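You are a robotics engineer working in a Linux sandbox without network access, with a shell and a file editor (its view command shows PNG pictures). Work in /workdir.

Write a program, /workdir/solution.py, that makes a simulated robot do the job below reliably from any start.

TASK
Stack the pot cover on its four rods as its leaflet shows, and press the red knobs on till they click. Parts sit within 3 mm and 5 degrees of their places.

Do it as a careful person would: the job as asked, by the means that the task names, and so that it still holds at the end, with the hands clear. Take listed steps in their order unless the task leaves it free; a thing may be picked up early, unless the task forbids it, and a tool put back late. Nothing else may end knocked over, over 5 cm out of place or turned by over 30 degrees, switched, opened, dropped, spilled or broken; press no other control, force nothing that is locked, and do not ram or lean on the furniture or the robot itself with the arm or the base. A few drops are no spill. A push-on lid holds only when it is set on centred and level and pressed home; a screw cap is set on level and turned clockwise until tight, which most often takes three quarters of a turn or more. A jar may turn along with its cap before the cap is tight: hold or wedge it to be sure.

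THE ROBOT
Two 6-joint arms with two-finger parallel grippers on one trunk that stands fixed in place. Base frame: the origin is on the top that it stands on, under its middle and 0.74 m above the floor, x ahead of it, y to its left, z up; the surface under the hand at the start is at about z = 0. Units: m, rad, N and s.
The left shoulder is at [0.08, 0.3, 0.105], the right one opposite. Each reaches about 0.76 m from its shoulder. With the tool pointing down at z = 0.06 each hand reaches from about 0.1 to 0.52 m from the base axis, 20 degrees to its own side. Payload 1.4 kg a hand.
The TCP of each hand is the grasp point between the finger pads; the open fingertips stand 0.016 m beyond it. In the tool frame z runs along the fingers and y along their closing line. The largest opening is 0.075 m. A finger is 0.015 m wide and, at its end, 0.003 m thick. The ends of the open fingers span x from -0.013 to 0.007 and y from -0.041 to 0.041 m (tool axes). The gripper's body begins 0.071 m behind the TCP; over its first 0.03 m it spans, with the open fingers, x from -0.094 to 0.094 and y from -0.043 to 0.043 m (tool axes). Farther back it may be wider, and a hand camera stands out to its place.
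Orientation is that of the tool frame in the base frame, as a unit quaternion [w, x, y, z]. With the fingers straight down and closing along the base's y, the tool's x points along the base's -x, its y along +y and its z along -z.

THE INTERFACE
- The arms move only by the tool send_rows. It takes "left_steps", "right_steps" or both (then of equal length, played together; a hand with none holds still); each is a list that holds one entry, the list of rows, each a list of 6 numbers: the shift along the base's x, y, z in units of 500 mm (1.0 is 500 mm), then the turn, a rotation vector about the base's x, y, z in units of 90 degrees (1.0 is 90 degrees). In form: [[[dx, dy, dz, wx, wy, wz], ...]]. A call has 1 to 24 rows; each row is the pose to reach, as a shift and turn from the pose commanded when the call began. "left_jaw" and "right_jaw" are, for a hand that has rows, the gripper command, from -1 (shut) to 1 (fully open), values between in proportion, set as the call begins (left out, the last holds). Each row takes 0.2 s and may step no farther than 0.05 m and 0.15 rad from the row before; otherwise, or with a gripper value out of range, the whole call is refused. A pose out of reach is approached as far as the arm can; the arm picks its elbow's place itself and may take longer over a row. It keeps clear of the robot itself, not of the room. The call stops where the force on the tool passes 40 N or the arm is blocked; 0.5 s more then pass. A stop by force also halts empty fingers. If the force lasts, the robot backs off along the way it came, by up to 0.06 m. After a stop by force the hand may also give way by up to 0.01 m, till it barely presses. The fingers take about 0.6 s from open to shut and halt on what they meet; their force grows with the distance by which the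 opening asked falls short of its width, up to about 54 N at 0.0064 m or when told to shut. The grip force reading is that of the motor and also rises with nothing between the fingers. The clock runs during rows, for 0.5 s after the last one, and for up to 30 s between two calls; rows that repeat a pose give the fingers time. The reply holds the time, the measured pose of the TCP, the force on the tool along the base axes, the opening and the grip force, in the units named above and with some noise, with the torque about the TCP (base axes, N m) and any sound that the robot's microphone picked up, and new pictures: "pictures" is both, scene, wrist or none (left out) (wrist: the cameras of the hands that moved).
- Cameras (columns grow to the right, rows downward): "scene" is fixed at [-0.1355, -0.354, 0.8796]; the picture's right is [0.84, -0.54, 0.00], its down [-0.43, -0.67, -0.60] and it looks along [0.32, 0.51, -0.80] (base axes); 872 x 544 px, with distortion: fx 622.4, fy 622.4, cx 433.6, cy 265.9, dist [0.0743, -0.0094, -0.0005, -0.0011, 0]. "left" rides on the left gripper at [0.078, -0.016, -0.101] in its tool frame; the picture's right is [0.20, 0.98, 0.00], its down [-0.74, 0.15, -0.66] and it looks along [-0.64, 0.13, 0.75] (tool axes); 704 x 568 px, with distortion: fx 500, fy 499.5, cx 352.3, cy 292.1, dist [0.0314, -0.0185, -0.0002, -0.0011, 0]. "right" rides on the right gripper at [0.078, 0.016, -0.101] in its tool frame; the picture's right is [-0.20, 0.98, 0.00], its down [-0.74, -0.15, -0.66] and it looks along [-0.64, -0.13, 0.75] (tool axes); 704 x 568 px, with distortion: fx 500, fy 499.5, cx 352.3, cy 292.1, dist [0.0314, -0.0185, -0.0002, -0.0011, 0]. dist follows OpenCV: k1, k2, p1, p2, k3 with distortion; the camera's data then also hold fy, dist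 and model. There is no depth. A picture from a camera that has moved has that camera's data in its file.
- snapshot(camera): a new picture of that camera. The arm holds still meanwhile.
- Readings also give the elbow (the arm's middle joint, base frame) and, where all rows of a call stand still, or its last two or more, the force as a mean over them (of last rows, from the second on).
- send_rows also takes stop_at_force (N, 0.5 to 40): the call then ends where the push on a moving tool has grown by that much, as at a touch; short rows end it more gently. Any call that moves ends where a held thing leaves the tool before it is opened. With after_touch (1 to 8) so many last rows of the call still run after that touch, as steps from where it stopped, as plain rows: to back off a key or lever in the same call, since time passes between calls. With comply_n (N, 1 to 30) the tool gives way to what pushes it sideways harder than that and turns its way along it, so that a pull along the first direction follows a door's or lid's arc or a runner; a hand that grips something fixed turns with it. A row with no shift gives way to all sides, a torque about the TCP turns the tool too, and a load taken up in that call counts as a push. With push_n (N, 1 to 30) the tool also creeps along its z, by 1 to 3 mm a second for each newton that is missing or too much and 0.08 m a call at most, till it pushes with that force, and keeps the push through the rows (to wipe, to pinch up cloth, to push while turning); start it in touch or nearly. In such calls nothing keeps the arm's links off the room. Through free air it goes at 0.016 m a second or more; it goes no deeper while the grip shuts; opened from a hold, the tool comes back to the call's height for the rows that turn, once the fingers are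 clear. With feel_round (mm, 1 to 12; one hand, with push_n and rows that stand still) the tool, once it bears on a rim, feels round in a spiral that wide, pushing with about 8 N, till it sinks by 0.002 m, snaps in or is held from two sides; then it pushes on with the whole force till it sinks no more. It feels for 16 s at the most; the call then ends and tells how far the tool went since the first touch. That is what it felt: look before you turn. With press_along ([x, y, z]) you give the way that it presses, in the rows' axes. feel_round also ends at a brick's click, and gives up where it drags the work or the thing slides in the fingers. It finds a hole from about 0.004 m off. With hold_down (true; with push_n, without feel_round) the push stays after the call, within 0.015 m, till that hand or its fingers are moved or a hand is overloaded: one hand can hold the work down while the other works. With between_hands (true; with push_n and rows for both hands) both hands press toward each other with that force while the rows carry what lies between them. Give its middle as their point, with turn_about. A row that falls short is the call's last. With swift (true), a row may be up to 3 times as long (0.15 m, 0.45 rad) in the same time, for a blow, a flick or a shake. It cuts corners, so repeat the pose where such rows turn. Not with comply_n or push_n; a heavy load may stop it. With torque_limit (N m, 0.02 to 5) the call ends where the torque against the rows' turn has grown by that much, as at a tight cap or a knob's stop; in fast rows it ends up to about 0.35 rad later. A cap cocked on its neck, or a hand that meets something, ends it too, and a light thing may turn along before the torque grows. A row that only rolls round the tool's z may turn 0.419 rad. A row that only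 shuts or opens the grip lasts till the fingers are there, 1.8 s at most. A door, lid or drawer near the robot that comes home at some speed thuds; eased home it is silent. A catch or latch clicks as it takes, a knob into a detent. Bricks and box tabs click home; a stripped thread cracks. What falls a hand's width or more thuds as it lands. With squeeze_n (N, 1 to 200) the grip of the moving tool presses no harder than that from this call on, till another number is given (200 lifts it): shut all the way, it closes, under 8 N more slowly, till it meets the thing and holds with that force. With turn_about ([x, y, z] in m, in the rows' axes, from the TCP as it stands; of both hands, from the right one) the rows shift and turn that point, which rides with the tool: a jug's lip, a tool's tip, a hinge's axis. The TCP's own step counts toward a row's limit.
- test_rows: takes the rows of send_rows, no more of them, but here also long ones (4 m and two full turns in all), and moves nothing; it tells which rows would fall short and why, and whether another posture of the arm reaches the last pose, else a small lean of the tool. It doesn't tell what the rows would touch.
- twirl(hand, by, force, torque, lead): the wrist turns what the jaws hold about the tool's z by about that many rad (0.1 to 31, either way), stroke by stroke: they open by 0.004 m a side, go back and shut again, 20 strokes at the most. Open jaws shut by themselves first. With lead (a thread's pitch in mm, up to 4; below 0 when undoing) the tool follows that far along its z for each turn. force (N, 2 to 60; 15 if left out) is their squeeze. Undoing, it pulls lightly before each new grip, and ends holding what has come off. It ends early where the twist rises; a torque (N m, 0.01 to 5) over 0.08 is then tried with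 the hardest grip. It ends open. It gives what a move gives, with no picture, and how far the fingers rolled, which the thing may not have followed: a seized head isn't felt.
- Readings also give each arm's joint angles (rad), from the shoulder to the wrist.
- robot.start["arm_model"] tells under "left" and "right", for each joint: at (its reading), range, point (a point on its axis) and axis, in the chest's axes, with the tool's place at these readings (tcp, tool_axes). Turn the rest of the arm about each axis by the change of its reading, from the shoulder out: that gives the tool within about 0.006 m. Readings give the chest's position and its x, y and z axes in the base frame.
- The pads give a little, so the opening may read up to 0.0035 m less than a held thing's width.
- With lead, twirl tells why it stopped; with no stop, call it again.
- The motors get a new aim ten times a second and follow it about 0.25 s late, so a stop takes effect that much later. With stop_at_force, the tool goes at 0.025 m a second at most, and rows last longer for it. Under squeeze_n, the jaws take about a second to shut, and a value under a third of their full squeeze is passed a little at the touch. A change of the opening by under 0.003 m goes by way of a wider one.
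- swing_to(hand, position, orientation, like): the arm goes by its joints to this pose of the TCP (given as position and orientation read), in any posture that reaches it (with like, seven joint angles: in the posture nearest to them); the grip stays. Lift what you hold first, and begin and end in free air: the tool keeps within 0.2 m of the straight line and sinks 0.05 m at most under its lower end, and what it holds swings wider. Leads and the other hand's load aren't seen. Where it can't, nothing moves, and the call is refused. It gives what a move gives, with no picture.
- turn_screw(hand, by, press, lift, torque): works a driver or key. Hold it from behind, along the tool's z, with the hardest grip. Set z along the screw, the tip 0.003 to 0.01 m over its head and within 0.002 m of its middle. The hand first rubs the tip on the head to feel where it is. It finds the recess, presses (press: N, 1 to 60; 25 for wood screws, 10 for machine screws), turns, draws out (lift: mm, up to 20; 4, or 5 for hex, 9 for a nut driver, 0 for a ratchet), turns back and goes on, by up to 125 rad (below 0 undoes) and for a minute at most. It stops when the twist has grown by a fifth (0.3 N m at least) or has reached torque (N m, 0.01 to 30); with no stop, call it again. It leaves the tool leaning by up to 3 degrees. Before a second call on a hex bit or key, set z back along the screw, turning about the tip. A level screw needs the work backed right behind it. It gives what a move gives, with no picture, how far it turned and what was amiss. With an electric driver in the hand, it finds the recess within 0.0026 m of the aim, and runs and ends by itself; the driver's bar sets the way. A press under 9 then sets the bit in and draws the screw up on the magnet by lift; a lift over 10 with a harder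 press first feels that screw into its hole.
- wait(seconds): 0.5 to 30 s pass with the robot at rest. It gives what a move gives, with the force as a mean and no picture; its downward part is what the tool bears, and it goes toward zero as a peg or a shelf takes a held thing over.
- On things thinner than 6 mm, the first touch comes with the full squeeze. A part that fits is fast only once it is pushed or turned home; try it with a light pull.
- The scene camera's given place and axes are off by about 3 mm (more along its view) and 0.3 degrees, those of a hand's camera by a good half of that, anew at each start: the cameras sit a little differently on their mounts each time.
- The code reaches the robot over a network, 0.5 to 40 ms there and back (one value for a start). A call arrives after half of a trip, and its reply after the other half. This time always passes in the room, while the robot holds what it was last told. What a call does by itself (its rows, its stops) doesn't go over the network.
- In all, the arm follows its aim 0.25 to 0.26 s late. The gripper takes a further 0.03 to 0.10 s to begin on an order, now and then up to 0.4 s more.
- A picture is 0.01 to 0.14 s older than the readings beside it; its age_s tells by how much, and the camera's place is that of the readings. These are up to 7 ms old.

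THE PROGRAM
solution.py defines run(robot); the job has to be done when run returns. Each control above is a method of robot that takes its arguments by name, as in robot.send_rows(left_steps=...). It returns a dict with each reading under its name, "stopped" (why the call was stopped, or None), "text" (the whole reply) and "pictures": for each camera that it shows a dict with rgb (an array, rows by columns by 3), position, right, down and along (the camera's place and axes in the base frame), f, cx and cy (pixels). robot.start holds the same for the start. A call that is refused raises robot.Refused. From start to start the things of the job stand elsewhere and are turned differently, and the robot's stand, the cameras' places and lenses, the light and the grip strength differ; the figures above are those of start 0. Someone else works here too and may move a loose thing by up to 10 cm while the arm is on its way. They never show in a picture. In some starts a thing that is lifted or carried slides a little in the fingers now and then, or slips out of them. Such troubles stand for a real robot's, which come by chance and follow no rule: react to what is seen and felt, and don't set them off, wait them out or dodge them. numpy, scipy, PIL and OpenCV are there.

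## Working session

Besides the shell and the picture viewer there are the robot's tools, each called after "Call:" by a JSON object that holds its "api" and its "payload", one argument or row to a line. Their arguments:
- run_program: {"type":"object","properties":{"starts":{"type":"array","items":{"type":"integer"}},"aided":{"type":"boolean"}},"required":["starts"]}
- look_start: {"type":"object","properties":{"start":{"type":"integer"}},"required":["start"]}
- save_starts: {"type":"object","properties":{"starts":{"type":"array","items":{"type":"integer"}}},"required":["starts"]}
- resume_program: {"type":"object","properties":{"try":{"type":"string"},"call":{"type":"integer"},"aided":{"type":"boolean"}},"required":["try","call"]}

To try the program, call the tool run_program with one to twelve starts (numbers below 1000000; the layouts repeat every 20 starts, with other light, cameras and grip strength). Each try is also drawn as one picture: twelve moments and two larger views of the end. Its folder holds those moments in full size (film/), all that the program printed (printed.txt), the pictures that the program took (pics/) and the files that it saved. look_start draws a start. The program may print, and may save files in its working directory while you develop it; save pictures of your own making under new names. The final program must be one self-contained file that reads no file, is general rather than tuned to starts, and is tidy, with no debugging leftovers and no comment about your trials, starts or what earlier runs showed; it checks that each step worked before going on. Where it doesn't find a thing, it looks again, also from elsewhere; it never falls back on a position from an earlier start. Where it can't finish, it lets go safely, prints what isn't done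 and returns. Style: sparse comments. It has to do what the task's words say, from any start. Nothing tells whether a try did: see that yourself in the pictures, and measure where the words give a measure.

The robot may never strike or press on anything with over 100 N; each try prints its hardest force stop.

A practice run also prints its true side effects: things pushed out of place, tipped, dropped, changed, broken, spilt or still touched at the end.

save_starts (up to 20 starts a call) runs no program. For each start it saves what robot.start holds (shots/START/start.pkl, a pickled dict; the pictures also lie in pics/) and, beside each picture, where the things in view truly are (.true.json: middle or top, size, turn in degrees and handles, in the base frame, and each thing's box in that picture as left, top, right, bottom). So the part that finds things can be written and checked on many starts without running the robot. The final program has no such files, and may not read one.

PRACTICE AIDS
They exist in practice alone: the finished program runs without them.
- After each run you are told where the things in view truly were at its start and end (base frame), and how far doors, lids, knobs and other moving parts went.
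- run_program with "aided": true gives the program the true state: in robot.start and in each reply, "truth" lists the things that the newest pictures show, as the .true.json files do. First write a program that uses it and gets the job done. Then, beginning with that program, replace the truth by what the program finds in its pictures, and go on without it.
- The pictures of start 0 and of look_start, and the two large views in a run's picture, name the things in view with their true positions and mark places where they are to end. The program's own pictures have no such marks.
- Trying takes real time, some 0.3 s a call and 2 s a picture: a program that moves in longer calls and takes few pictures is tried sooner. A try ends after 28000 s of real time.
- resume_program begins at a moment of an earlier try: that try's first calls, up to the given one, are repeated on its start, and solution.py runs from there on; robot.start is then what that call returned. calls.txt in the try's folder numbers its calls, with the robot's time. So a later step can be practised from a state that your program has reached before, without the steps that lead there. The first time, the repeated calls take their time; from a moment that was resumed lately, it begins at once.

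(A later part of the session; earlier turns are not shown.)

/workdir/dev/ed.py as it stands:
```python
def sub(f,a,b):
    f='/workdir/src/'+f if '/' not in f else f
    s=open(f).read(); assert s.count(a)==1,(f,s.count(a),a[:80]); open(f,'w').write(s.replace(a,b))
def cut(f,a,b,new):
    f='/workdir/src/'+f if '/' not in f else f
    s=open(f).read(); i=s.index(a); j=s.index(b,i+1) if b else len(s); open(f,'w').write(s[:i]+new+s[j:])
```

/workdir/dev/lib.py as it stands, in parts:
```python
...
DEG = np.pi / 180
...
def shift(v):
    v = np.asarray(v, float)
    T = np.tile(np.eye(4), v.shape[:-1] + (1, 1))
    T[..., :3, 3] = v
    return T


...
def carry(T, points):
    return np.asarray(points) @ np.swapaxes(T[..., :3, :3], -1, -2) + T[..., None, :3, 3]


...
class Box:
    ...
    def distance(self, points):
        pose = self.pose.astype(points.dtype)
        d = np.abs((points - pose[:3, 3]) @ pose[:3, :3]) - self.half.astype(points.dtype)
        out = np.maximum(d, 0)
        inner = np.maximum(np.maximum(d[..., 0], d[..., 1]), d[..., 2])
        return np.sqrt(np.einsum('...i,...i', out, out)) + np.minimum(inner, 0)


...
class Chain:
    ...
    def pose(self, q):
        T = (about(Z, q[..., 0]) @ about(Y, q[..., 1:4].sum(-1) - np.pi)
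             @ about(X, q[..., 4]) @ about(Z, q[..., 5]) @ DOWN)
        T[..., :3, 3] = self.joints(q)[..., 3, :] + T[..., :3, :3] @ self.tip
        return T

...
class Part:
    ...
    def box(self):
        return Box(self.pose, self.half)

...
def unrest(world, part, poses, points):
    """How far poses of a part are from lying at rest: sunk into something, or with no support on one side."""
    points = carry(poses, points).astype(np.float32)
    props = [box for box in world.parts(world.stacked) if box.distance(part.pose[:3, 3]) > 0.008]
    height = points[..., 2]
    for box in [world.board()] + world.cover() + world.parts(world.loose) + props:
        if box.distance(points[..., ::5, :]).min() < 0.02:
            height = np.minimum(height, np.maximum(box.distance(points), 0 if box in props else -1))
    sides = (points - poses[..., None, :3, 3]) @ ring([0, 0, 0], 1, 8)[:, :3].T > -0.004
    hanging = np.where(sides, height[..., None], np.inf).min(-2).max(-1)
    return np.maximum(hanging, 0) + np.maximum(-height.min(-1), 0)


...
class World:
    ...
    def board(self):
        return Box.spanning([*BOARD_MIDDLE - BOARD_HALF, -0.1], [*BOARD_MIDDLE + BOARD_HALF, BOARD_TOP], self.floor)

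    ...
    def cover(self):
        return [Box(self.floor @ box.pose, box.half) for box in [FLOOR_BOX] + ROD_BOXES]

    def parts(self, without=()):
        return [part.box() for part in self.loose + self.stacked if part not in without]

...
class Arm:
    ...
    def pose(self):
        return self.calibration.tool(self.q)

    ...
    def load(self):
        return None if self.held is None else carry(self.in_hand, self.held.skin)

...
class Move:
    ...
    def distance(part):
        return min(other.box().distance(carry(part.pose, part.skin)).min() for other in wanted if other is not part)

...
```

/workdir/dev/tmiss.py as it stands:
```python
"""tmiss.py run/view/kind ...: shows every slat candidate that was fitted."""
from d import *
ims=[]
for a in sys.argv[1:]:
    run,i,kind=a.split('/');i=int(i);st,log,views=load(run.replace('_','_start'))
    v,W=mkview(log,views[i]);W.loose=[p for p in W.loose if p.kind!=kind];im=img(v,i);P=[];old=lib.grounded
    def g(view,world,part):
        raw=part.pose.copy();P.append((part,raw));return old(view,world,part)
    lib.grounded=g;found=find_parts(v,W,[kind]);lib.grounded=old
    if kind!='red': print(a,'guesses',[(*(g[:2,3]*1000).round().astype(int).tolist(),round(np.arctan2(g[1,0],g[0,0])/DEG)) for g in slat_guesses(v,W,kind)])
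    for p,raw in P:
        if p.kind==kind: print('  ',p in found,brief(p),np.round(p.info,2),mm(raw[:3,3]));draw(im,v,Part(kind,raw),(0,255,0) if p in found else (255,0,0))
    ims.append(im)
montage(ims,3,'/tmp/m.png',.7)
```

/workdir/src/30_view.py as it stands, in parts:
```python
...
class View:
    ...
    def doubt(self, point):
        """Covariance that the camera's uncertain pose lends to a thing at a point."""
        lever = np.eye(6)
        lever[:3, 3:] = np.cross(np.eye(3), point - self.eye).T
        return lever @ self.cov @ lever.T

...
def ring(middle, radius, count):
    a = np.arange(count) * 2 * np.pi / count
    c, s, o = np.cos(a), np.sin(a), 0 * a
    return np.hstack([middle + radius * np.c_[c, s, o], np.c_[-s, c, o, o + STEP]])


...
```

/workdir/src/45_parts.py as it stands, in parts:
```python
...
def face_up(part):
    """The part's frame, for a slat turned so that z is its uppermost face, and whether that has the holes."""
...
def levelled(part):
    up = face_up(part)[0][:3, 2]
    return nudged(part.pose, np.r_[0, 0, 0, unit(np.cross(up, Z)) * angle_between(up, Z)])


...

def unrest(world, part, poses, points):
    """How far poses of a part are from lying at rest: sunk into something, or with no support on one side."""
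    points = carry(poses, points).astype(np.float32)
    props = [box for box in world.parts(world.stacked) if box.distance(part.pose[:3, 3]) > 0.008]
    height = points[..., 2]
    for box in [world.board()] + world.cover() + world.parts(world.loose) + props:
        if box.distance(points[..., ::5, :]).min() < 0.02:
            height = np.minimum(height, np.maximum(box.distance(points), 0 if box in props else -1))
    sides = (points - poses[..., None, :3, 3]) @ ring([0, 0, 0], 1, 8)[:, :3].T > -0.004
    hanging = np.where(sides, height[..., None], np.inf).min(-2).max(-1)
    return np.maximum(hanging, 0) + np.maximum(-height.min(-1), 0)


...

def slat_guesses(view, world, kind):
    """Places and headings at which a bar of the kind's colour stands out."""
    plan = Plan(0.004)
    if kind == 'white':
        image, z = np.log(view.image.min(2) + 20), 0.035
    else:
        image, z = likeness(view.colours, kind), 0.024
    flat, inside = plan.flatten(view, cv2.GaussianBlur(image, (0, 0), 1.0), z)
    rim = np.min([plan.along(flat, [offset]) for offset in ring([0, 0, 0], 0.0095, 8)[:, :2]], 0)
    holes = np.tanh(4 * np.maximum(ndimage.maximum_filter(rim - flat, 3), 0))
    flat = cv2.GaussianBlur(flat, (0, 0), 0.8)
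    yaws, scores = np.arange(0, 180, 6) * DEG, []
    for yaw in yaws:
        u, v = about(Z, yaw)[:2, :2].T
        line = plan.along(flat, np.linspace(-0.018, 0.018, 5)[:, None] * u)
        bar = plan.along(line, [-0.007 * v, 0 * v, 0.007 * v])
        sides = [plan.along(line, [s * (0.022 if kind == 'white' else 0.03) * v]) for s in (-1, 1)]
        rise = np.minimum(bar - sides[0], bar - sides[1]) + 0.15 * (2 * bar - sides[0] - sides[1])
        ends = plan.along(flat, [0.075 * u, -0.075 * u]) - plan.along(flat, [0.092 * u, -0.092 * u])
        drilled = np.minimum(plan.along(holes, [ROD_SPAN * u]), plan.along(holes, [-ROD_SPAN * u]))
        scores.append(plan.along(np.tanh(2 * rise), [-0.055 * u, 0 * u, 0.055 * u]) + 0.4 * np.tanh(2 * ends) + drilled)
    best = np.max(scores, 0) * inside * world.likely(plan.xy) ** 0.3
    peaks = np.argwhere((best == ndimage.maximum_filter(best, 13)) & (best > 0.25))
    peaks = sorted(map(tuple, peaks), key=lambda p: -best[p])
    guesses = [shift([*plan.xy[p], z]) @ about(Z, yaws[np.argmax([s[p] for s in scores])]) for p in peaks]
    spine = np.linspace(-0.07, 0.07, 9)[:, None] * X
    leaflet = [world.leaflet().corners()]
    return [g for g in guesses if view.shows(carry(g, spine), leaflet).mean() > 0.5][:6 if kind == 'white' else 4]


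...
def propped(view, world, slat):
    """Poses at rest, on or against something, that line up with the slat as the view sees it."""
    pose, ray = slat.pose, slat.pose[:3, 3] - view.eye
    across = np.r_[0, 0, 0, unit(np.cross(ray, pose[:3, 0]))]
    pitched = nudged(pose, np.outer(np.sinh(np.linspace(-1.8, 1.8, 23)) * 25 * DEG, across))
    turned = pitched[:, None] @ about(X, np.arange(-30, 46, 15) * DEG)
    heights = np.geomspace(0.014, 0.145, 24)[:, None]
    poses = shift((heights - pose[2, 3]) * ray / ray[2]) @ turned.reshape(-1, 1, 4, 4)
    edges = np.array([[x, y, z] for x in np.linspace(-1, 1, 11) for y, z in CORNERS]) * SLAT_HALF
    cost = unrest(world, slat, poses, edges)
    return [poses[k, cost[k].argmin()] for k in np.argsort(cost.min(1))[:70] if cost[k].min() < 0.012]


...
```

View /tmp/m.png

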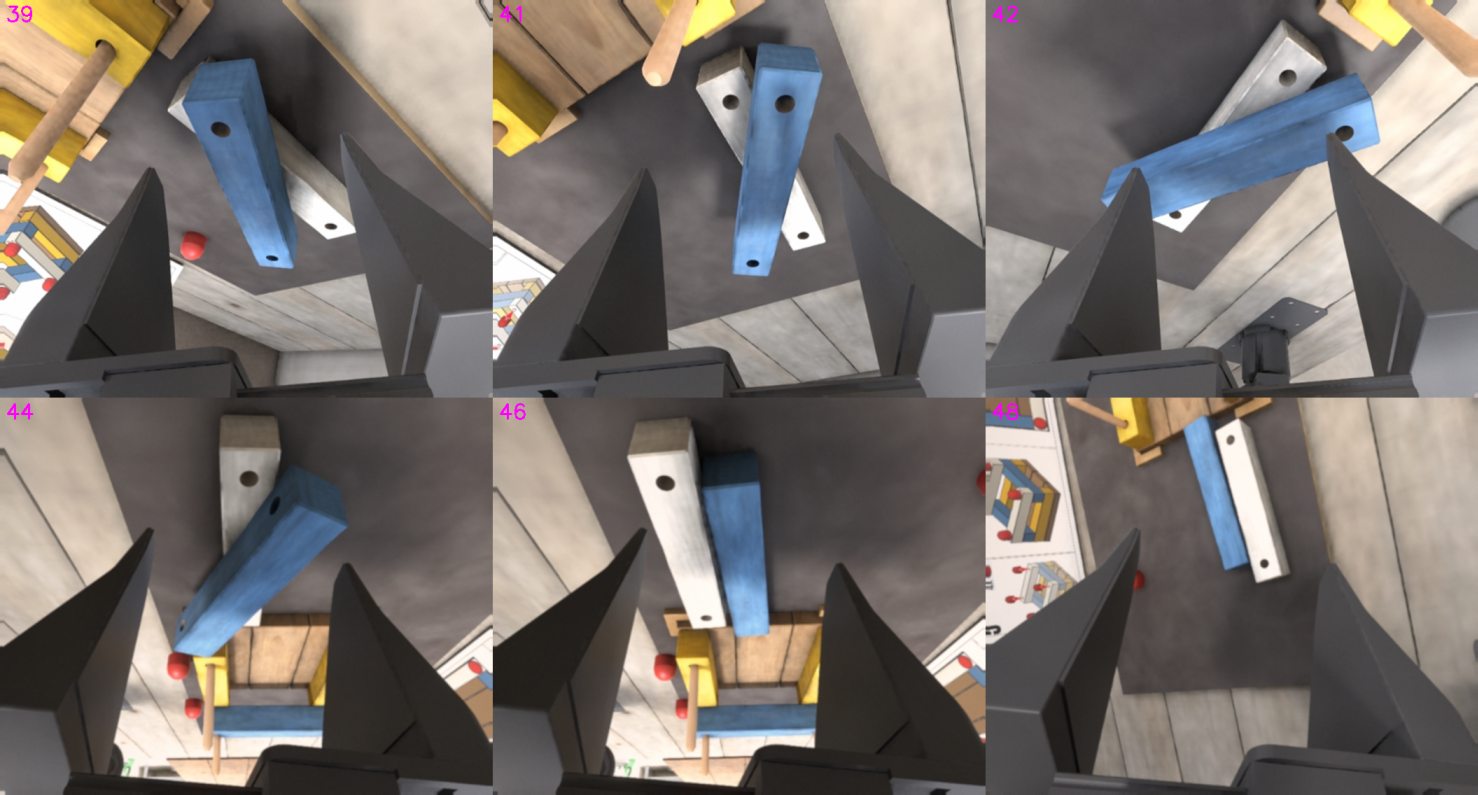

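```bash
cd /workdir/dev && time python3 tmiss.py 020_81/38/blue 020_81/39/blue 020_81/41/blue 020_81/42/blue 020_81/44/blue 020_81/46/blue
```

```text
020_81/38/blue guesses [(288, 0, 54), (340, -260, 0), (316, 80, 90), (264, -80, 90)]
   True blue [288.9   5.9  27.3] yaw 54 tilt 0 m 0.68 s 0.50 [0.68 0.95 4.3  1.   1.   1.   1.  ] [288.9   5.9  27.3]
020_81/39/blue guesses [(344, 88, 54), (296, 24, 54), (192, -40, 18), (272, -84, 108)]
   False blue [268.2  30.3  26.9] yaw 85 tilt 0 m 0.53 s 1.47 [ 0.53  0.9  -0.77  0.48  1.    0.48  1.  ] [268.2  30.3  27.4]
   False blue [323.9  52.6  33. ] yaw 54 tilt 56 m 0.56 s 1.50 [0.56 1.   0.   1.   0.   1.   1.  ] [325.9  53.9  27.5]
020_81/41/blue guesses [(300, 72, 54), (272, 32, 54), (240, -32, 78), (200, 24, 174)]
   True blue [268.1  30.3  26.9] yaw 85 tilt 0 m 0.70 s 1.77 [ 0.7   1.   20.    0.43  1.    0.53  1.  ] [268.   30.   27.7]
   False blue [276.7  30.9  49.8] yaw 55 tilt 3 m 0.50 s 1.85 [0.5  1.   9.24 0.97 0.   0.97 0.  ] [276.7  30.9  49.8]
   False blue [275.5  30.9  27.1] yaw 55 tilt 86 m 0.53 s 1.74 [0.53 1.   0.   0.96 0.   0.96 1.  ] [275.5  30.9  26.6]
020_81/42/blue guesses [(244, 24, 54), (220, -48, 90), (176, -20, 12), (328, 168, 84)]
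   True blue [268.1  30.4  27.3] yaw 85 tilt 0 m 0.65 s 1.59 [ 0.65  0.93 20.    0.63  1.    0.63  1.  ] [268.2  30.2  27.6]
   False blue [254.2  23.9  31.8] yaw 53 tilt 10 m 0.45 s 1.25 [0.45 0.82 0.   0.99 1.   0.99 1.  ] [254.2  23.9  29.8]
020_81/44/blue guesses [(292, 4, 66), (260, -64, 66), (308, 64, 90), (308, -396, 114)]
   True blue [278.7  30.9  27. ] yaw 89 tilt 0 m 0.60 s 1.86 [0.6  1.   8.24 0.5  1.   0.5  1.  ] [278.7  31.2  27.8]
   False blue [281.7 -13.5  34.3] yaw 62 tilt 51 m 0.54 s 1.31 [0.54 0.9  0.   1.   0.   1.   0.  ] [281.7 -13.5  34.3]
   False blue [273.5 -25.3  33.6] yaw 62 tilt 60 m 0.45 s 1.39 [0.45 0.94 0.   0.99 0.   0.99 0.  ] [273.5 -25.3  33.6]
020_81/46/blue guesses [(300, -16, 90), (292, -84, 78), (296, 84, 78), (240, -404, 78)]
   False blue [293.7  13.   38.9] yaw 95 tilt 90 m 0.49 s 1.79 [0.49 1.   0.   0.99 0.   0.99 1.  ] [293.8  12.7  33.6]
real	0m20.120s
user	0m20.183s
sys	0m0.176s
```

View /tmp/m.png

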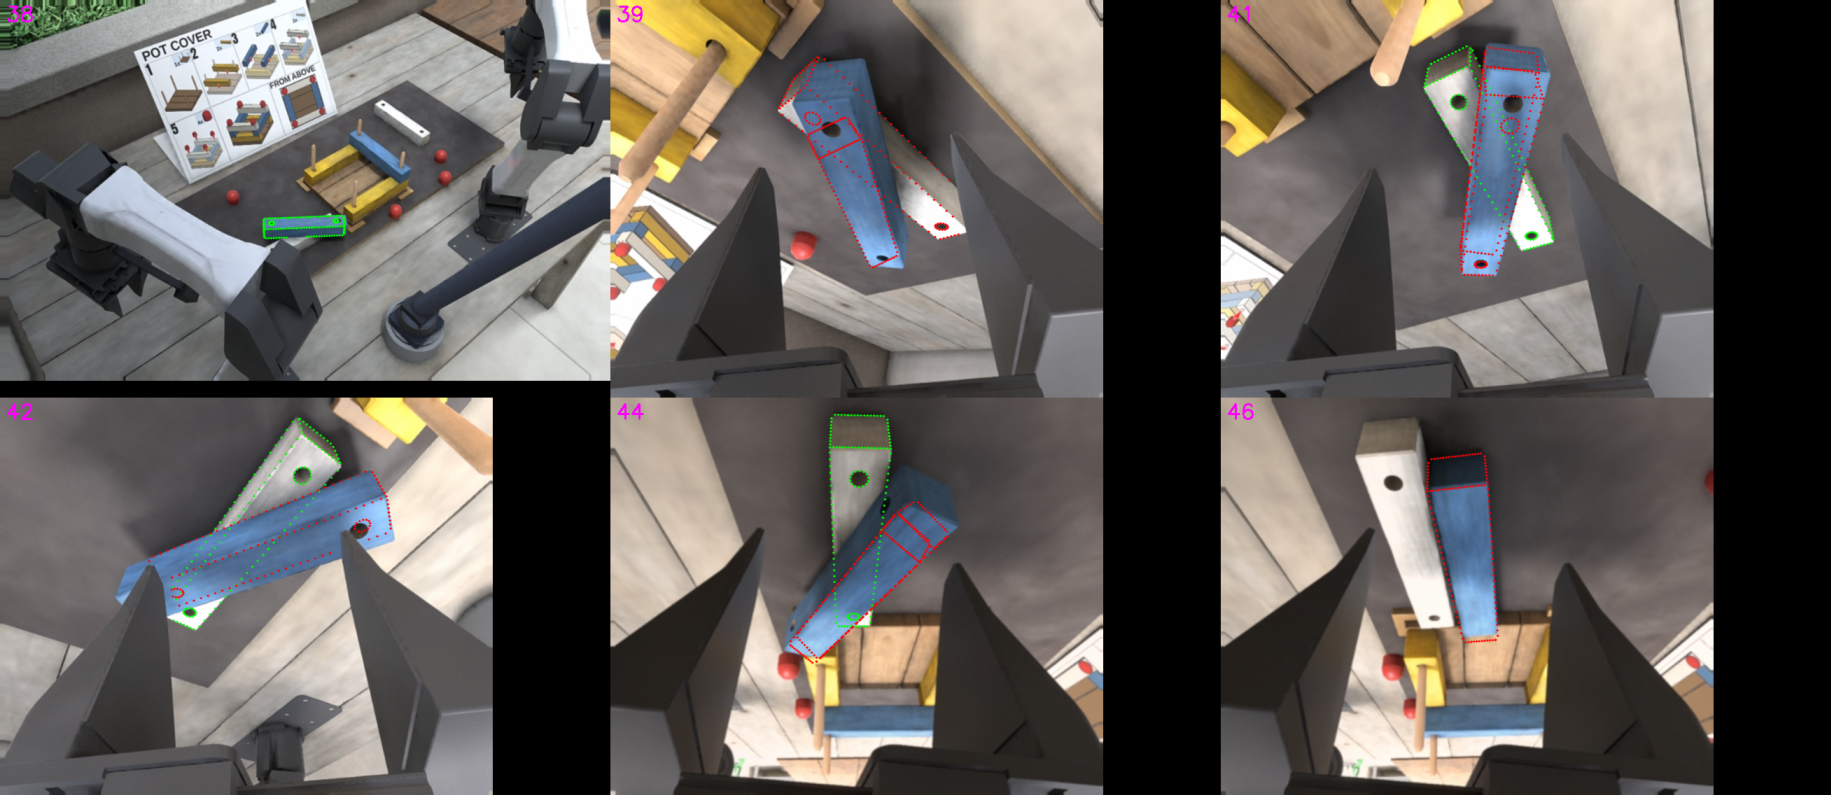

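```bash
cd /workdir && cat dev/tcmp.py dev/tcmp2.py && cp dev/lib.py dev/lib_c.py && cp -r src /tmp/src_v2 && cd dev && python3 - <<'E'
from ed import *
sub('45_parts.py',"""    props = [box for box in world.parts(world.stacked) if box.distance(part.pose[:3, 3]) > 0.008]
""","""    props = [p.box() for p in world.loose if p.kind != part.kind or p.box().distance(part.pose[:3, 3]) > 0.008]
""")
E
cd .. && python3 dev/build.py && cd dev && time python3 tmiss.py 020_81/38/blue 020_81/39/blue 020_81/41/blue 020_81/42/blue 020_81/44/blue 020_81/46/blue; ls -la /tmp/*.pkl | head
```

```text
"""tcmp.py lib|lib_old[:k/n]  -> pure slat detection on recorded views, against the truth"""
import sys,importlib
arg=sys.argv[1].split(':');sys.modules['lib']=importlib.import_module(arg[0])
from tdet import *
k,n=map(int,(arg[1] if len(arg)>1 else '0/1').split('/'))
runs=(arg[2].split(',') if len(arg)>2 else ['017_start210','017_start205','017_start206','014_start35','015_start53','014_start38','012_start23','015_start46'])[k::n]
res=[]
for run in runs:
    st,log,views=load(run);W0=mkview(log,views[0])[1];off=floor_off(st,log,W0)
    alltrue=[t for r in [st]+[l[2] for l in log] for t in true_parts(r.get('truth') or [],W0,off)]
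    for i,d in enumerate(views):
        if d['held'] or len(d['stacked'])>=6: continue
        v,W=mkview(log,d);tp=true_parts(v.truth or [],W,off)
        kinds=[c for c in LAYERS[:3] if W.free_seats(c)];solids=W.screens(W.loose);t0=time.time();found=[]
        for kind in kinds:
            for g in slat_guesses(v,W,kind):
                mid=v.project(g[:3,3]-(0.012 if kind=='white' else 0)*Z)
                found.append(fit_slat(v,W,kind,[sighted(v,p,mid) for p in leanings(W,g,part_skin(False))],solids))
        parts=[]
        for p in sorted(filter(None,found),key=lambda p:-p.match):
            if all(o.box().distance(p.pose[:3,3])>.004 for o in parts+W.stacked): parts.append(p)
        res.append(('time',run,i,time.time()-t0))
        for p in parts:
            dd=min([apart(p.pose,t.pose) for t in alltrue if t.kind==p.kind])
            res.append(('ok' if dd<.012 else 'off' if dd<.04 else 'false',run,i,dd,f'{brief(p)} {np.round(p.info,2)}'))
        for p in getattr(v,'glimpses',[]):
            if all(o.box().distance(p.pose[:3,3])>.02 for o in parts+W.stacked):
                res.append(('glimpse',run,i,min([apart(p.pose,t.pose) for t in alltrue if t.kind==p.kind]),f'{brief(p)} {np.round(p.info,2)}'))
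        for t in tp:
            if t.is_knob or any(apart(t.pose,s.pose)<.01 for s in W.stacked): continue
            sh=v.shows(carry(t.pose,t.skin),solids+[o.box().corners() for o in tp if o is not t]).mean()
            res.append(('true',run,i,sh,any(p.kind==t.kind and apart(p.pose,t.pose)<.04 for p in parts),t.kind,t.t,t.pose[:3,3],v.scale(t.pose[:3,3])/1000))
    pickle.dump(res,open(f'/tmp/cmp_{arg[0]}_{k}.pkl','wb'))
import sys,glob,pickle,numpy as np
for name in sys.argv[1].split(','):
    R=[r for f in glob.glob(f'/tmp/cmp_{name}_[0-9].pkl') for r in pickle.load(open(f,'rb'))]
    T=[r[3] for r in R if r[0]=='time'];G=[r[3] for r in R if r[0]=='glimpse']
    print(name,'views',len(T),'time',round(np.mean(T),2),round(max(T),1),{k:sum(r[0]==k for r in R) for k in('ok','off','false')},'median err',round(1000*np.median([r[3] for r in R if r[0]=='ok']),2),'glimpses',len(G),'near',sum(g<.08 for g in G))
    for white in (0,1):
        print('  white' if white else '  colour',[(a,sum(r[4] for r in S),len(S)) for a,b in((.3,.5),(.5,.7),(.7,.85),(.85,1.1)) for S in [[r for r in R if r[0]=='true' and a<=r[3]<b and (r[5]=='white')==white]]])
    if len(sys.argv)>2:
        for r in R:
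            if r[0] in sys.argv[2].split(','): print(r[0],r[1][:3]+'_'+r[1][9:],r[2],round(r[3],3),r[4])
            if 'miss' in sys.argv[2] and r[0]=='true' and r[3]>.7 and not r[4]: print('miss',r[1][:3]+'_'+r[1][9:],r[2],round(r[3],2),r[5],r[6],(r[7]*1000).round(),round(r[8],1))
020_81/38/blue guesses [(288, 0, 54), (340, -260, 0), (316, 80, 90), (264, -80, 90)]
   True blue [288.9   5.9  27.3] yaw 54 tilt 0 m 0.68 s 0.50 [0.68 0.95 4.3  1.   1.   1.   1.  ] [288.9   5.9  27.3]
020_81/39/blue guesses [(344, 88, 54), (296, 24, 54), (192, -40, 18), (272, -84, 108)]
   False blue [268.2  30.3  32.4] yaw 85 tilt 0 m 0.53 s 1.47 [ 0.53  0.9  -0.77  0.48  1.    0.48  1.  ] [268.2  30.3  27.4]
   False blue [323.9  52.6  33. ] yaw 54 tilt 56 m 0.56 s 1.50 [0.56 1.   0.   1.   0.   1.   1.  ] [325.9  53.9  27.5]
020_81/41/blue guesses [(300, 72, 54), (272, 32, 54), (240, -32, 78), (200, 24, 174)]
   True blue [268.   30.   32.7] yaw 85 tilt 0 m 0.70 s 1.77 [ 0.7   1.   20.    0.43  1.    0.53  1.  ] [268.   30.   27.7]
   True blue [276.7  30.9  54.8] yaw 55 tilt 0 m 0.50 s 1.85 [0.5  1.   9.24 0.97 0.   0.97 1.  ] [276.7  30.9  49.8]
   False blue [275.3  30.6  32. ] yaw 55 tilt 86 m 0.53 s 1.74 [0.53 1.   0.   0.96 0.   0.96 1.  ] [275.5  30.9  26.6]
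020_81/42/blue guesses [(244, 24, 54), (220, -48, 90), (176, -20, 12), (328, 168, 84)]
   True blue [268.2  30.2  32.6] yaw 85 tilt 0 m 0.65 s 1.59 [ 0.65  0.93 20.    0.63  1.    0.63  1.  ] [268.2  30.2  27.6]
   False blue [262.   19.6  41.7] yaw 53 tilt 62 m 0.48 s 1.32 [0.48 0.83 0.   1.   0.   1.   1.  ] [262.   19.6  36.7]
020_81/44/blue guesses [(292, 4, 66), (260, -64, 66), (308, 64, 90), (308, -396, 114)]
   True blue [278.7  31.2  32.8] yaw 89 tilt 0 m 0.60 s 1.86 [0.6  1.   8.24 0.5  1.   0.5  1.  ] [278.7  31.2  27.8]
   False blue [276.3  -8.9  42.8] yaw 61 tilt 61 m 0.39 s 1.69 [0.39 1.   0.   0.98 0.   0.98 0.  ] [276.3  -8.9  42.8]
   True blue [275.5  26.4  56.2] yaw 62 tilt 90 m 0.66 s 1.95 [ 0.66  1.   14.56  0.89  1.    0.89  1.  ] [275.5  26.4  56.2]
020_81/46/blue guesses [(300, -16, 90), (292, -84, 78), (296, 84, 78), (240, -404, 78)]
   False blue [293.7  13.   38.9] yaw 95 tilt 90 m 0.49 s 1.79 [0.49 1.   0.   0.99 0.   0.99 1.  ] [293.8  12.7  33.6]
-rw-r--r-- 1 agent agent  430472 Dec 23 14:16 /tmp/cand0.pkl
-rw-r--r-- 1 agent agent  431995 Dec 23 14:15 /tmp/cand1.pkl
-rw-r--r-- 1 agent agent  826893 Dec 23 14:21 /tmp/candf0.pkl
-rw-r--r-- 1 agent agent  826181 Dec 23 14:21 /tmp/candf1.pkl
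-rw-r--r-- 1 agent agent   96525 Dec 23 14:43 /tmp/cmp_lib_0.pkl
-rw-r--r-- 1 agent agent   80468 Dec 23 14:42 /tmp/cmp_lib_1.pkl
-rw-r--r-- 1 agent agent   87598 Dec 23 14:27 /tmp/cmp_lib_old_0.pkl
-rw-r--r-- 1 agent agent   72125 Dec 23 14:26 /tmp/cmp_lib_old_1.pkl
-rw-r--r-- 1 agent agent 1343653 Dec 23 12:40 /tmp/play0.pkl
-rw-r--r-- 1 agent agent 1521967 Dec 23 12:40 /tmp/play1.pkl
real	0m20.570s
user	0m20.636s
sys	0m0.164s
```

View /tmp/m.png

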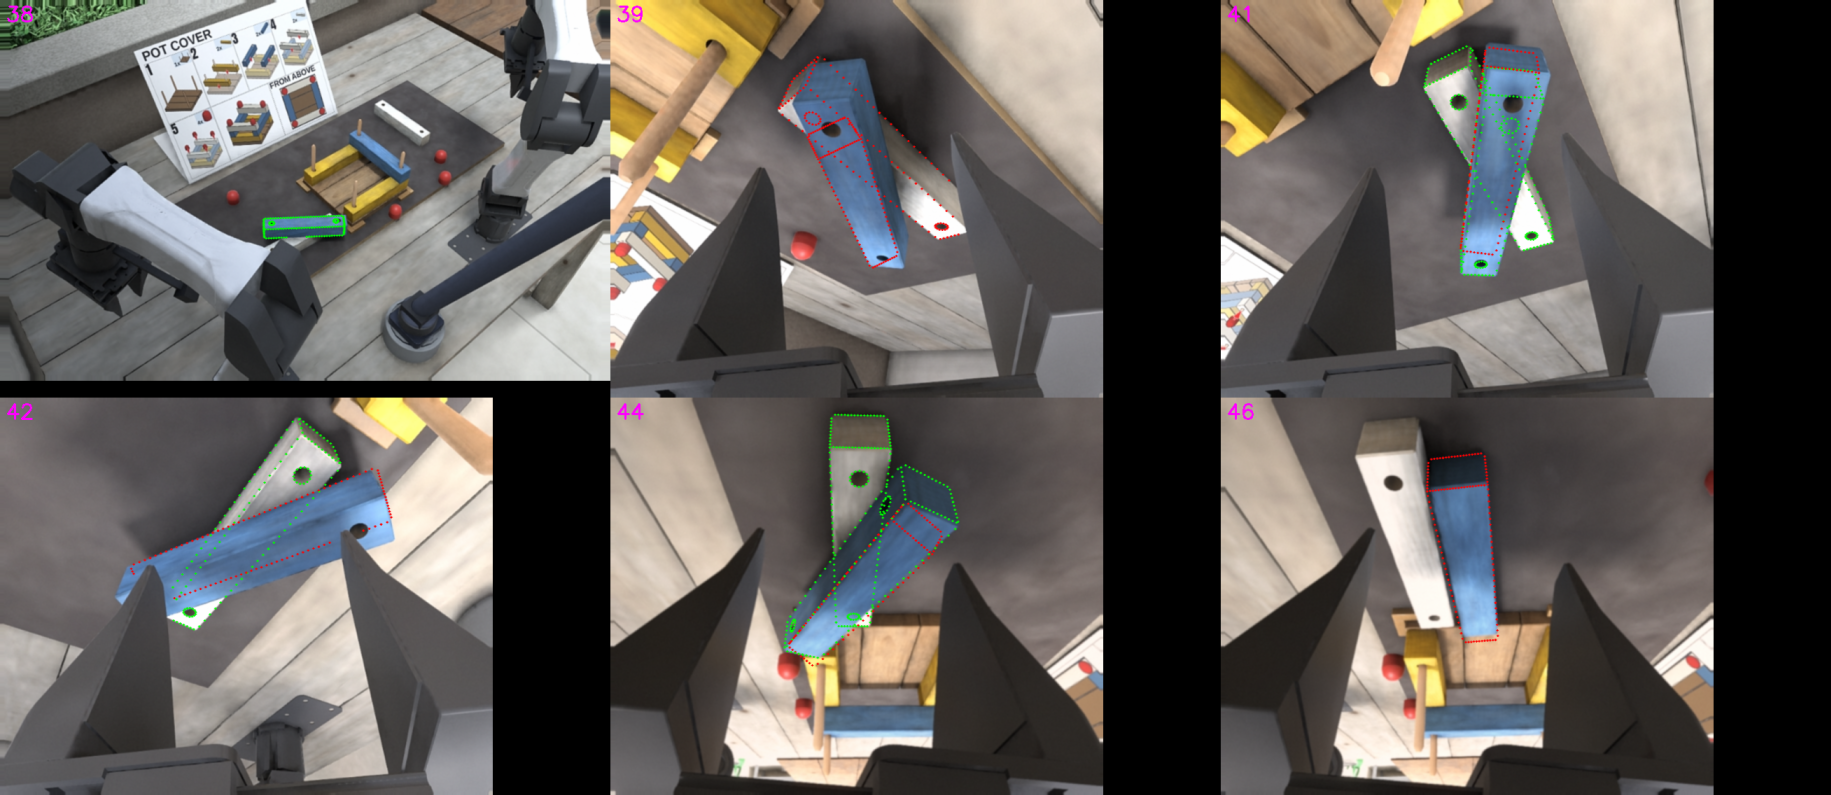

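```bash
cd /workdir/dev && python3 - <<'E'
from ed import *
cut('45_parts.py','def unrest(','def slat_guesses(','''def unrest(world, props, poses, points):
    """How far poses of a part are from lying at rest: sunk into something, or with no support on one side."""
    points = carry(poses, points).astype(np.float32)
    height = points[..., 2]
    for box in [world.board()] + world.cover() + world.parts(world.loose) + props:
        if box.distance(points[..., ::5, :]).min() < 0.02:
            height = np.minimum(height, box.distance(points))
    sides = (points - poses[..., None, :3, 3]) @ ring([0, 0, 0], 1, 8)[:, :3].T > -0.004
    hanging = np.where(sides, height[..., None], np.inf).min(-2).max(-1)
    return np.maximum(hanging, 0) + np.maximum(-height.min(-1), 0)


def props_for(world, part):
    """The loose parts on which a part may lie: all but its own earlier sighting."""
    return [p.box() for p in world.loose if p.kind != part.kind or p.box().distance(part.pose[:3, 3]) > 0.008]


def grounded(view, world, part):
    """Slides the part along the line of sight to where it rests, alone or on others. False if it then does not."""
    def least_unrest(poses):
        return np.minimum(*(unrest(world, props, poses, part.skin) for props in ([], props_for(world, part))))

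    ray = part.pose[:3, 3] - view.eye
    blur = 0.002 + np.sqrt(view.doubt(part.pose[:3, 3])[2, 2])
    steps = np.linspace(-3, 3, 31)
    poses = shift(steps[:, None] * ray * (0.004 + 0.02 * np.linalg.norm(ray))) @ part.pose
    cost = steps ** 2 + (least_unrest(poses) / blur) ** 2
    if cost.min() > 12:
        return False
    part.pose = poses[cost.argmin()]
    if face_up(part)[0][2, 2] > np.cos(3.5 * DEG):
        part.pose = levelled(part)
    poses = shift(np.linspace(-0.005, 0.005, 21)[:, None] * Z) @ part.pose
    part.pose = poses[(least_unrest(poses) - 0.1 * poses[:, 2, 3]).argmin()]
    return True


''')
sub('45_parts.py',"cost = unrest(world, slat, poses, edges)","cost = unrest(world, props_for(world, slat), poses, edges)")
E
cd .. && python3 dev/build.py && cd dev && time python3 tmiss.py 020_81/38/blue 020_81/39/blue 020_81/41/blue 020_81/42/blue 020_81/44/blue 020_81/46/blue; cat ../src/30_view.py | sed -n 100,197p
```

```text
020_81/38/blue guesses [(288, 0, 54), (340, -260, 0), (316, 80, 90), (264, -80, 90)]
   True blue [288.9   5.9  27.3] yaw 54 tilt 0 m 0.68 s 0.50 [0.68 0.95 4.3  1.   1.   1.   1.  ] [288.9   5.9  27.3]
020_81/39/blue guesses [(344, 88, 54), (296, 24, 54), (192, -40, 18), (272, -84, 108)]
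   False blue [268.2  30.3  26.9] yaw 85 tilt 0 m 0.53 s 1.47 [ 0.53  0.9  -0.77  0.48  1.    0.48  1.  ] [268.2  30.3  27.4]
   False blue [317.6  54.2  34.4] yaw 57 tilt 66 m 0.34 s 1.55 [0.34 1.   0.   1.   0.   1.   1.  ] [317.6  54.2  34.4]
   False blue [329.5  63.5  31.4] yaw 54 tilt 67 m 0.59 s 1.46 [0.59 1.   0.   1.   0.   1.   1.  ] [331.1  64.6  26.6]
020_81/41/blue guesses [(300, 72, 54), (272, 32, 54), (240, -32, 78), (200, 24, 174)]
   True blue [268.1  30.3  26.9] yaw 85 tilt 0 m 0.70 s 1.77 [ 0.7   1.   20.    0.43  1.    0.53  1.  ] [268.   30.   27.7]
   False blue [275.7  28.9  57.2] yaw 55 tilt 0 m 0.50 s 1.85 [0.5  1.   9.24 0.97 0.   0.97 1.  ] [276.7  30.9  49.8]
   True blue [269.1  18.2  57. ] yaw 55 tilt 0 m 0.83 s 1.97 [ 0.83  1.   20.    0.98  1.    0.98  1.  ] [269.1  18.2  57.5]
020_81/42/blue guesses [(244, 24, 54), (220, -48, 90), (176, -20, 12), (328, 168, 84)]
   True blue [268.1  30.4  27.3] yaw 85 tilt 0 m 0.65 s 1.59 [ 0.65  0.93 20.    0.63  1.    0.63  1.  ] [268.2  30.2  27.6]
   True blue [269.1  18.3  57. ] yaw 55 tilt 0 m 0.78 s 1.09 [0.78 0.72 0.   0.99 1.   0.99 1.  ] [269.1  18.3  57.5]
020_81/44/blue guesses [(292, 4, 66), (260, -64, 66), (308, 64, 90), (308, -396, 114)]
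   True blue [278.7  30.9  27. ] yaw 89 tilt 0 m 0.60 s 1.86 [0.6  1.   8.24 0.5  1.   0.5  1.  ] [278.7  31.2  27.8]
   False blue [275.1  28.   56. ] yaw 63 tilt 90 m 0.50 s 1.98 [0.5  1.   9.43 0.89 0.   0.89 1.  ] [275.1  28.6  59. ]
   True blue [275.4  26.5  56.3] yaw 62 tilt 90 m 0.66 s 1.95 [ 0.66  1.   14.52  0.89  1.    0.89  1.  ] [275.4  26.5  56.3]
020_81/46/blue guesses [(300, -16, 90), (292, -84, 78), (296, 84, 78), (240, -404, 78)]
   False blue [293.9  12.7  43. ] yaw 96 tilt 89 m 0.56 s 1.83 [0.56 1.   0.   1.   1.   1.   0.  ] [293.9  12.7  43. ]
        """The shifts in the picture, up to reach pixels, that lay the edges best on its own."""
        uv, normal = self.normals(edges)
        r = int(reach / 2) + 1
        maps = np.pad(self.directions(), ((0, 0), (r, r), (r, r)))
        way = np.round(np.arctan2(normal[:, 1], normal[:, 0]) / (np.pi / 8)).astype(int) % 8
        score = np.zeros((2 * r + 1, 2 * r + 1), np.float32)
        for k, (u, v) in zip(way, np.round(uv / 2).astype(int)):
            score += maps[k, v:v + 2 * r + 1, u:u + 2 * r + 1]
        peaks = np.argwhere(score == ndimage.maximum_filter(score, 5))
        found = [(score[v, u] / len(edges), 2.0 * np.array([u - r, v - r])) for v, u in peaks]
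        return sorted(found, key=lambda f: -f[0])[:count]

    def probe(self, edges, reach):
        """Across each edge point: the pixel, the normal, and the offset and strength of the edge found."""
        uv, normal = self.normals(edges)
        s = np.arange(-np.ceil(reach) - 4, np.ceil(reach) + 4.01, 0.5)
        across = uv[:, None] + normal[:, None] * s[:, None]
        along = (normal[:, ::-1] * [1, -1])[:, None]
        profile = sum(sample(self.image, across + k * along, cv2.INTER_CUBIC) for k in (-1, 0, 1)) / 3
        step = np.pad(np.linalg.norm(profile[:, 2:] - profile[:, :-2], axis=2), ((0, 0), (1, 1)))
        line = 10 * ndimage.gaussian_filter1d(profile.sum(2), 3, axis=1, order=2)
        redness = (profile[..., 0] - profile[..., 1]) / (profile[..., 0] + profile[..., 1] + 30)
        change = ndimage.gaussian_filter1d(redness, 3, axis=1, order=1) ** 2
        e = np.choose(edges[:, 6:7].astype(int), [step, line, step * change / (change + 0.007 ** 2)])
        peak = (e >= np.roll(e, 1, 1)) & (e >= np.roll(e, -1, 1)) & (np.abs(s) <= reach)
        merit = np.sqrt(np.maximum(e, 0)) * peak * np.exp(-0.5 * (s / reach) ** 2)
        i, j = np.arange(len(e)), merit.argmax(1).clip(1, len(s) - 2)
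        a, b, c = e[i, j - 1], e[i, j], e[i, j + 1]
        offset = s[j] + np.clip(0.25 * (a - c) / np.minimum(a - 2 * b + c, -1e-6), -0.5, 0.5)
        return uv, normal, offset, np.where(merit[i, j] > 0, b, 0)


def segment(a, b, count, kind=STEP):
    """Edge points as rows of place, direction and kind."""
    a, b = np.array(a, float), np.array(b, float)
    f = (np.arange(count)[:, None] + 0.5) / count
    return np.hstack([a + f * (b - a), np.tile(np.r_[unit(b - a), kind], (count, 1))])


def ring(middle, radius, count):
    a = np.arange(count) * 2 * np.pi / count
    c, s, o = np.cos(a), np.sin(a), 0 * a
    return np.hstack([middle + radius * np.c_[c, s, o], np.c_[-s, c, o, o + STEP]])


def placed(pose, edges):
    return np.hstack([carry(pose, edges[:, :3]), edges[:, 3:6] @ pose[:3, :3].T, edges[:, 6:]])


def edges_in_view(view, outline, pose, solids=()):
    edges = placed(pose, outline(carry(inv(pose), [view.eye])[0]))
    return edges[view.shows(edges[:, :3], solids)], len(edges)


class Fit:
    """A thing's pose fitted to its edges. outline(eye) gives them in the thing's own frame."""

    def __init__(self, views, outline, pose, prior, cov, reaches, solids=()):
        self.match = self.share = self.count = 0
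        self.information = np.zeros((6, 6))
        self.pull = np.zeros(6)
        self.pose = pose
        belief = inv(cov)
        for reach in reaches:
            slopes, offsets, strengths, total = [], [], [], 0
            for view in views:
                edges, count = edges_in_view(view, outline, self.pose, solids)
                total += count
                if len(edges) < 4:
                    continue
                uv, normal, offset, strength = view.probe(edges, reach)
                moved = view.project(edges[:, None, :3] + 1e-5 * np.eye(3)) - uv[:, None]
                slope = np.einsum('nij,nj->ni', moved, normal) / 1e-5
                slopes.append(np.hstack([slope, np.cross(edges[:, :3] - self.pose[:3, 3], slope)]))
                offsets.append(offset)
                strengths.append(strength)
            if not slopes:
                self.match = self.share = self.count = 0
                return
            slope, offset, strength = map(np.concatenate, (slopes, offsets, strengths))
            clear = strength ** 2 / (strength ** 2 + 50)
            home, d = gap(self.pose, prior), np.zeros(6)
            for width in np.array([0.7, 0.45, 0.3, 0.22, 0.22]) * reach:
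                miss = offset - slope @ d
                weight = clear / (1 + (miss / width) ** 2) ** 2 / (2.5 * width) ** 2
                self.information = slope.T @ (slope * weight[:, None])
                d = np.linalg.solve(self.information + belief, slope.T @ (weight * offset) + belief @ home)
            miss = offset - slope @ d
            self.pose = nudged(self.pose, d)
            self.pull = slope.T @ (weight * miss)
            self.match = np.mean(clear * np.exp(-0.5 * (miss / 0.7) ** 2))
            self.count = len(miss)
            self.share = len(miss) / total

    def jolted(self, random, cov, strength):
        """A pose nearby, off mostly in the ways that the edges leave open."""
        scatter = inv(self.information / strength + inv(cov))
        return nudged(self.pose, np.linalg.cholesky(scatter) @ random.normal(size=6))
real	0m21.926s
user	0m21.977s
sys	0m0.183s
```

View /tmp/m.png

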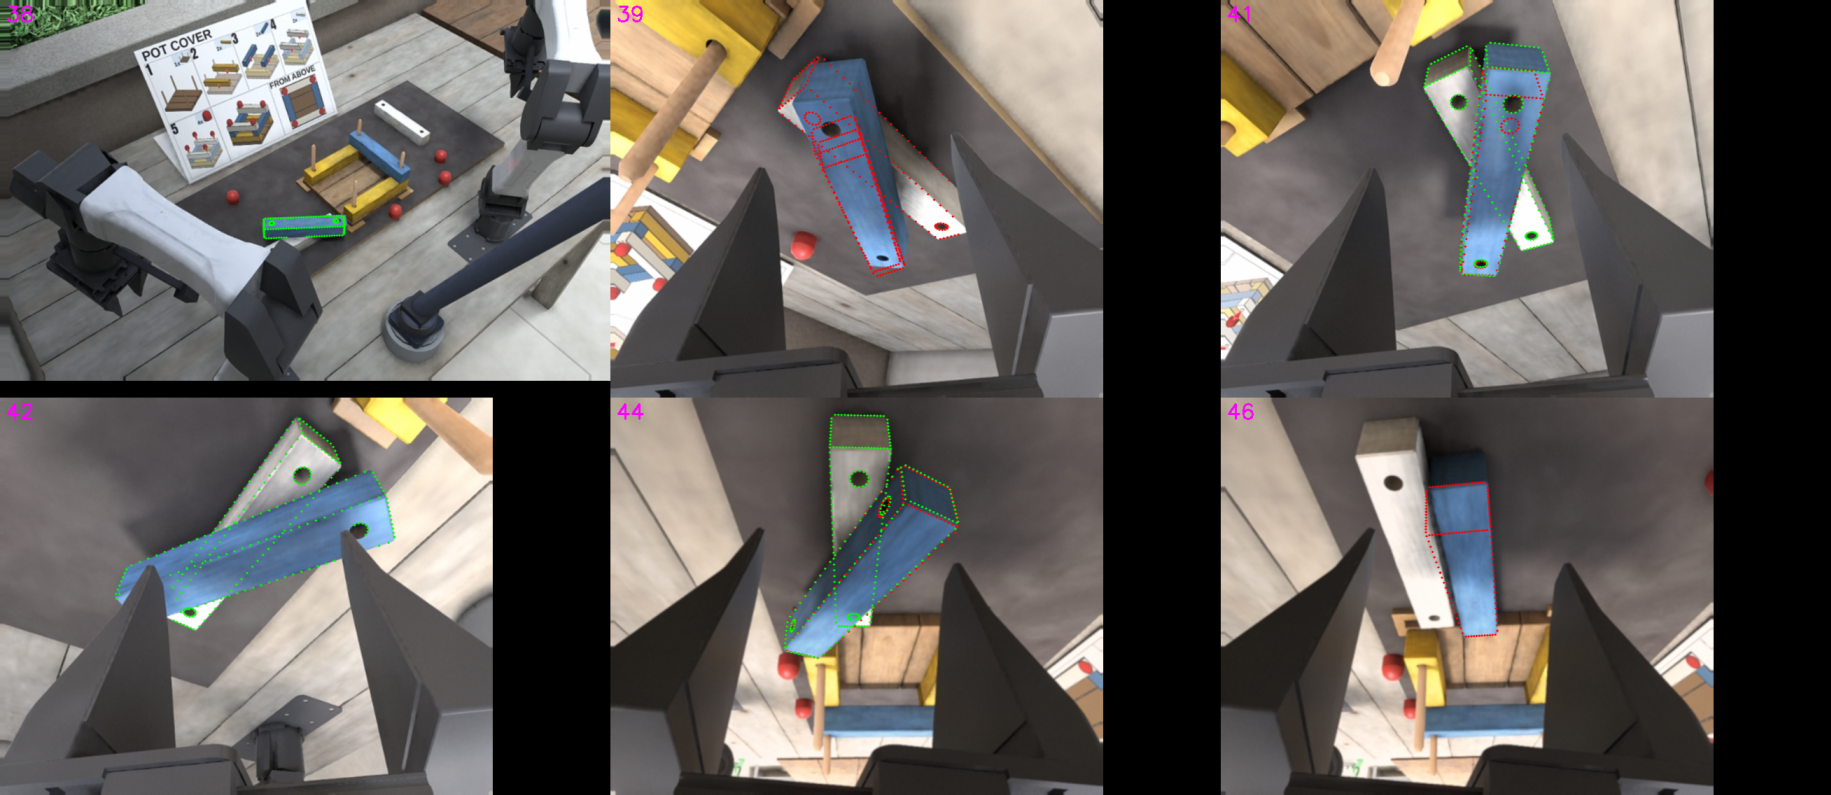

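```bash
cd /workdir/dev && python3 - <<'E'
import glob,pickle,re,numpy as np
R=[r for f in glob.glob('/tmp/cmp_lib_[0-9].pkl') for r in pickle.load(open(f,'rb')) if r[0]=='ok']
for kind in('yellow','blue','white'):
    c=np.array([[float(x) for x in r[4].rsplit('[',1)[1].strip(']').split()][5] for r in R if r[4].startswith(kind)])
    print(kind,len(c),np.sort(c)[:25])
E
for k in 0 1; do cp /tmp/cmp_lib_$k.pkl /tmp/cmp_libc_$k.pkl; done; python3 tcmp2.py libc
```

```text
yellow 85 [0.63 0.82 0.92 0.96 0.97 0.97 0.97 0.97 0.97 0.98 0.98 0.98 0.98 0.98
 0.99 0.99 0.99 0.99 0.99 0.99 0.99 0.99 0.99 0.99 0.99]
blue 84 [0.96 0.96 0.97 0.97 0.97 0.97 0.98 0.98 0.98 0.98 0.98 0.98 0.99 0.99
 0.99 0.99 0.99 0.99 0.99 0.99 0.99 0.99 0.99 0.99 0.99]
white 117 [0.76 0.79 0.82 0.82 0.83 0.84 0.85 0.87 0.87 0.88 0.89 0.9  0.91 0.91
 0.92 0.92 0.92 0.92 0.93 0.93 0.93 0.93 0.93 0.93 0.94]
libc views 294 time 2.09 6.0 {'ok': 286, 'off': 3, 'false': 3} median err 1.1 glimpses 65 near 55
  colour [(0.3, 4, 52), (0.5, 40, 60), (0.7, 51, 59), (0.85, 76, 78)]
  white [(0.3, 4, 54), (0.5, 19, 55), (0.7, 31, 40), (0.85, 63, 65)]
```

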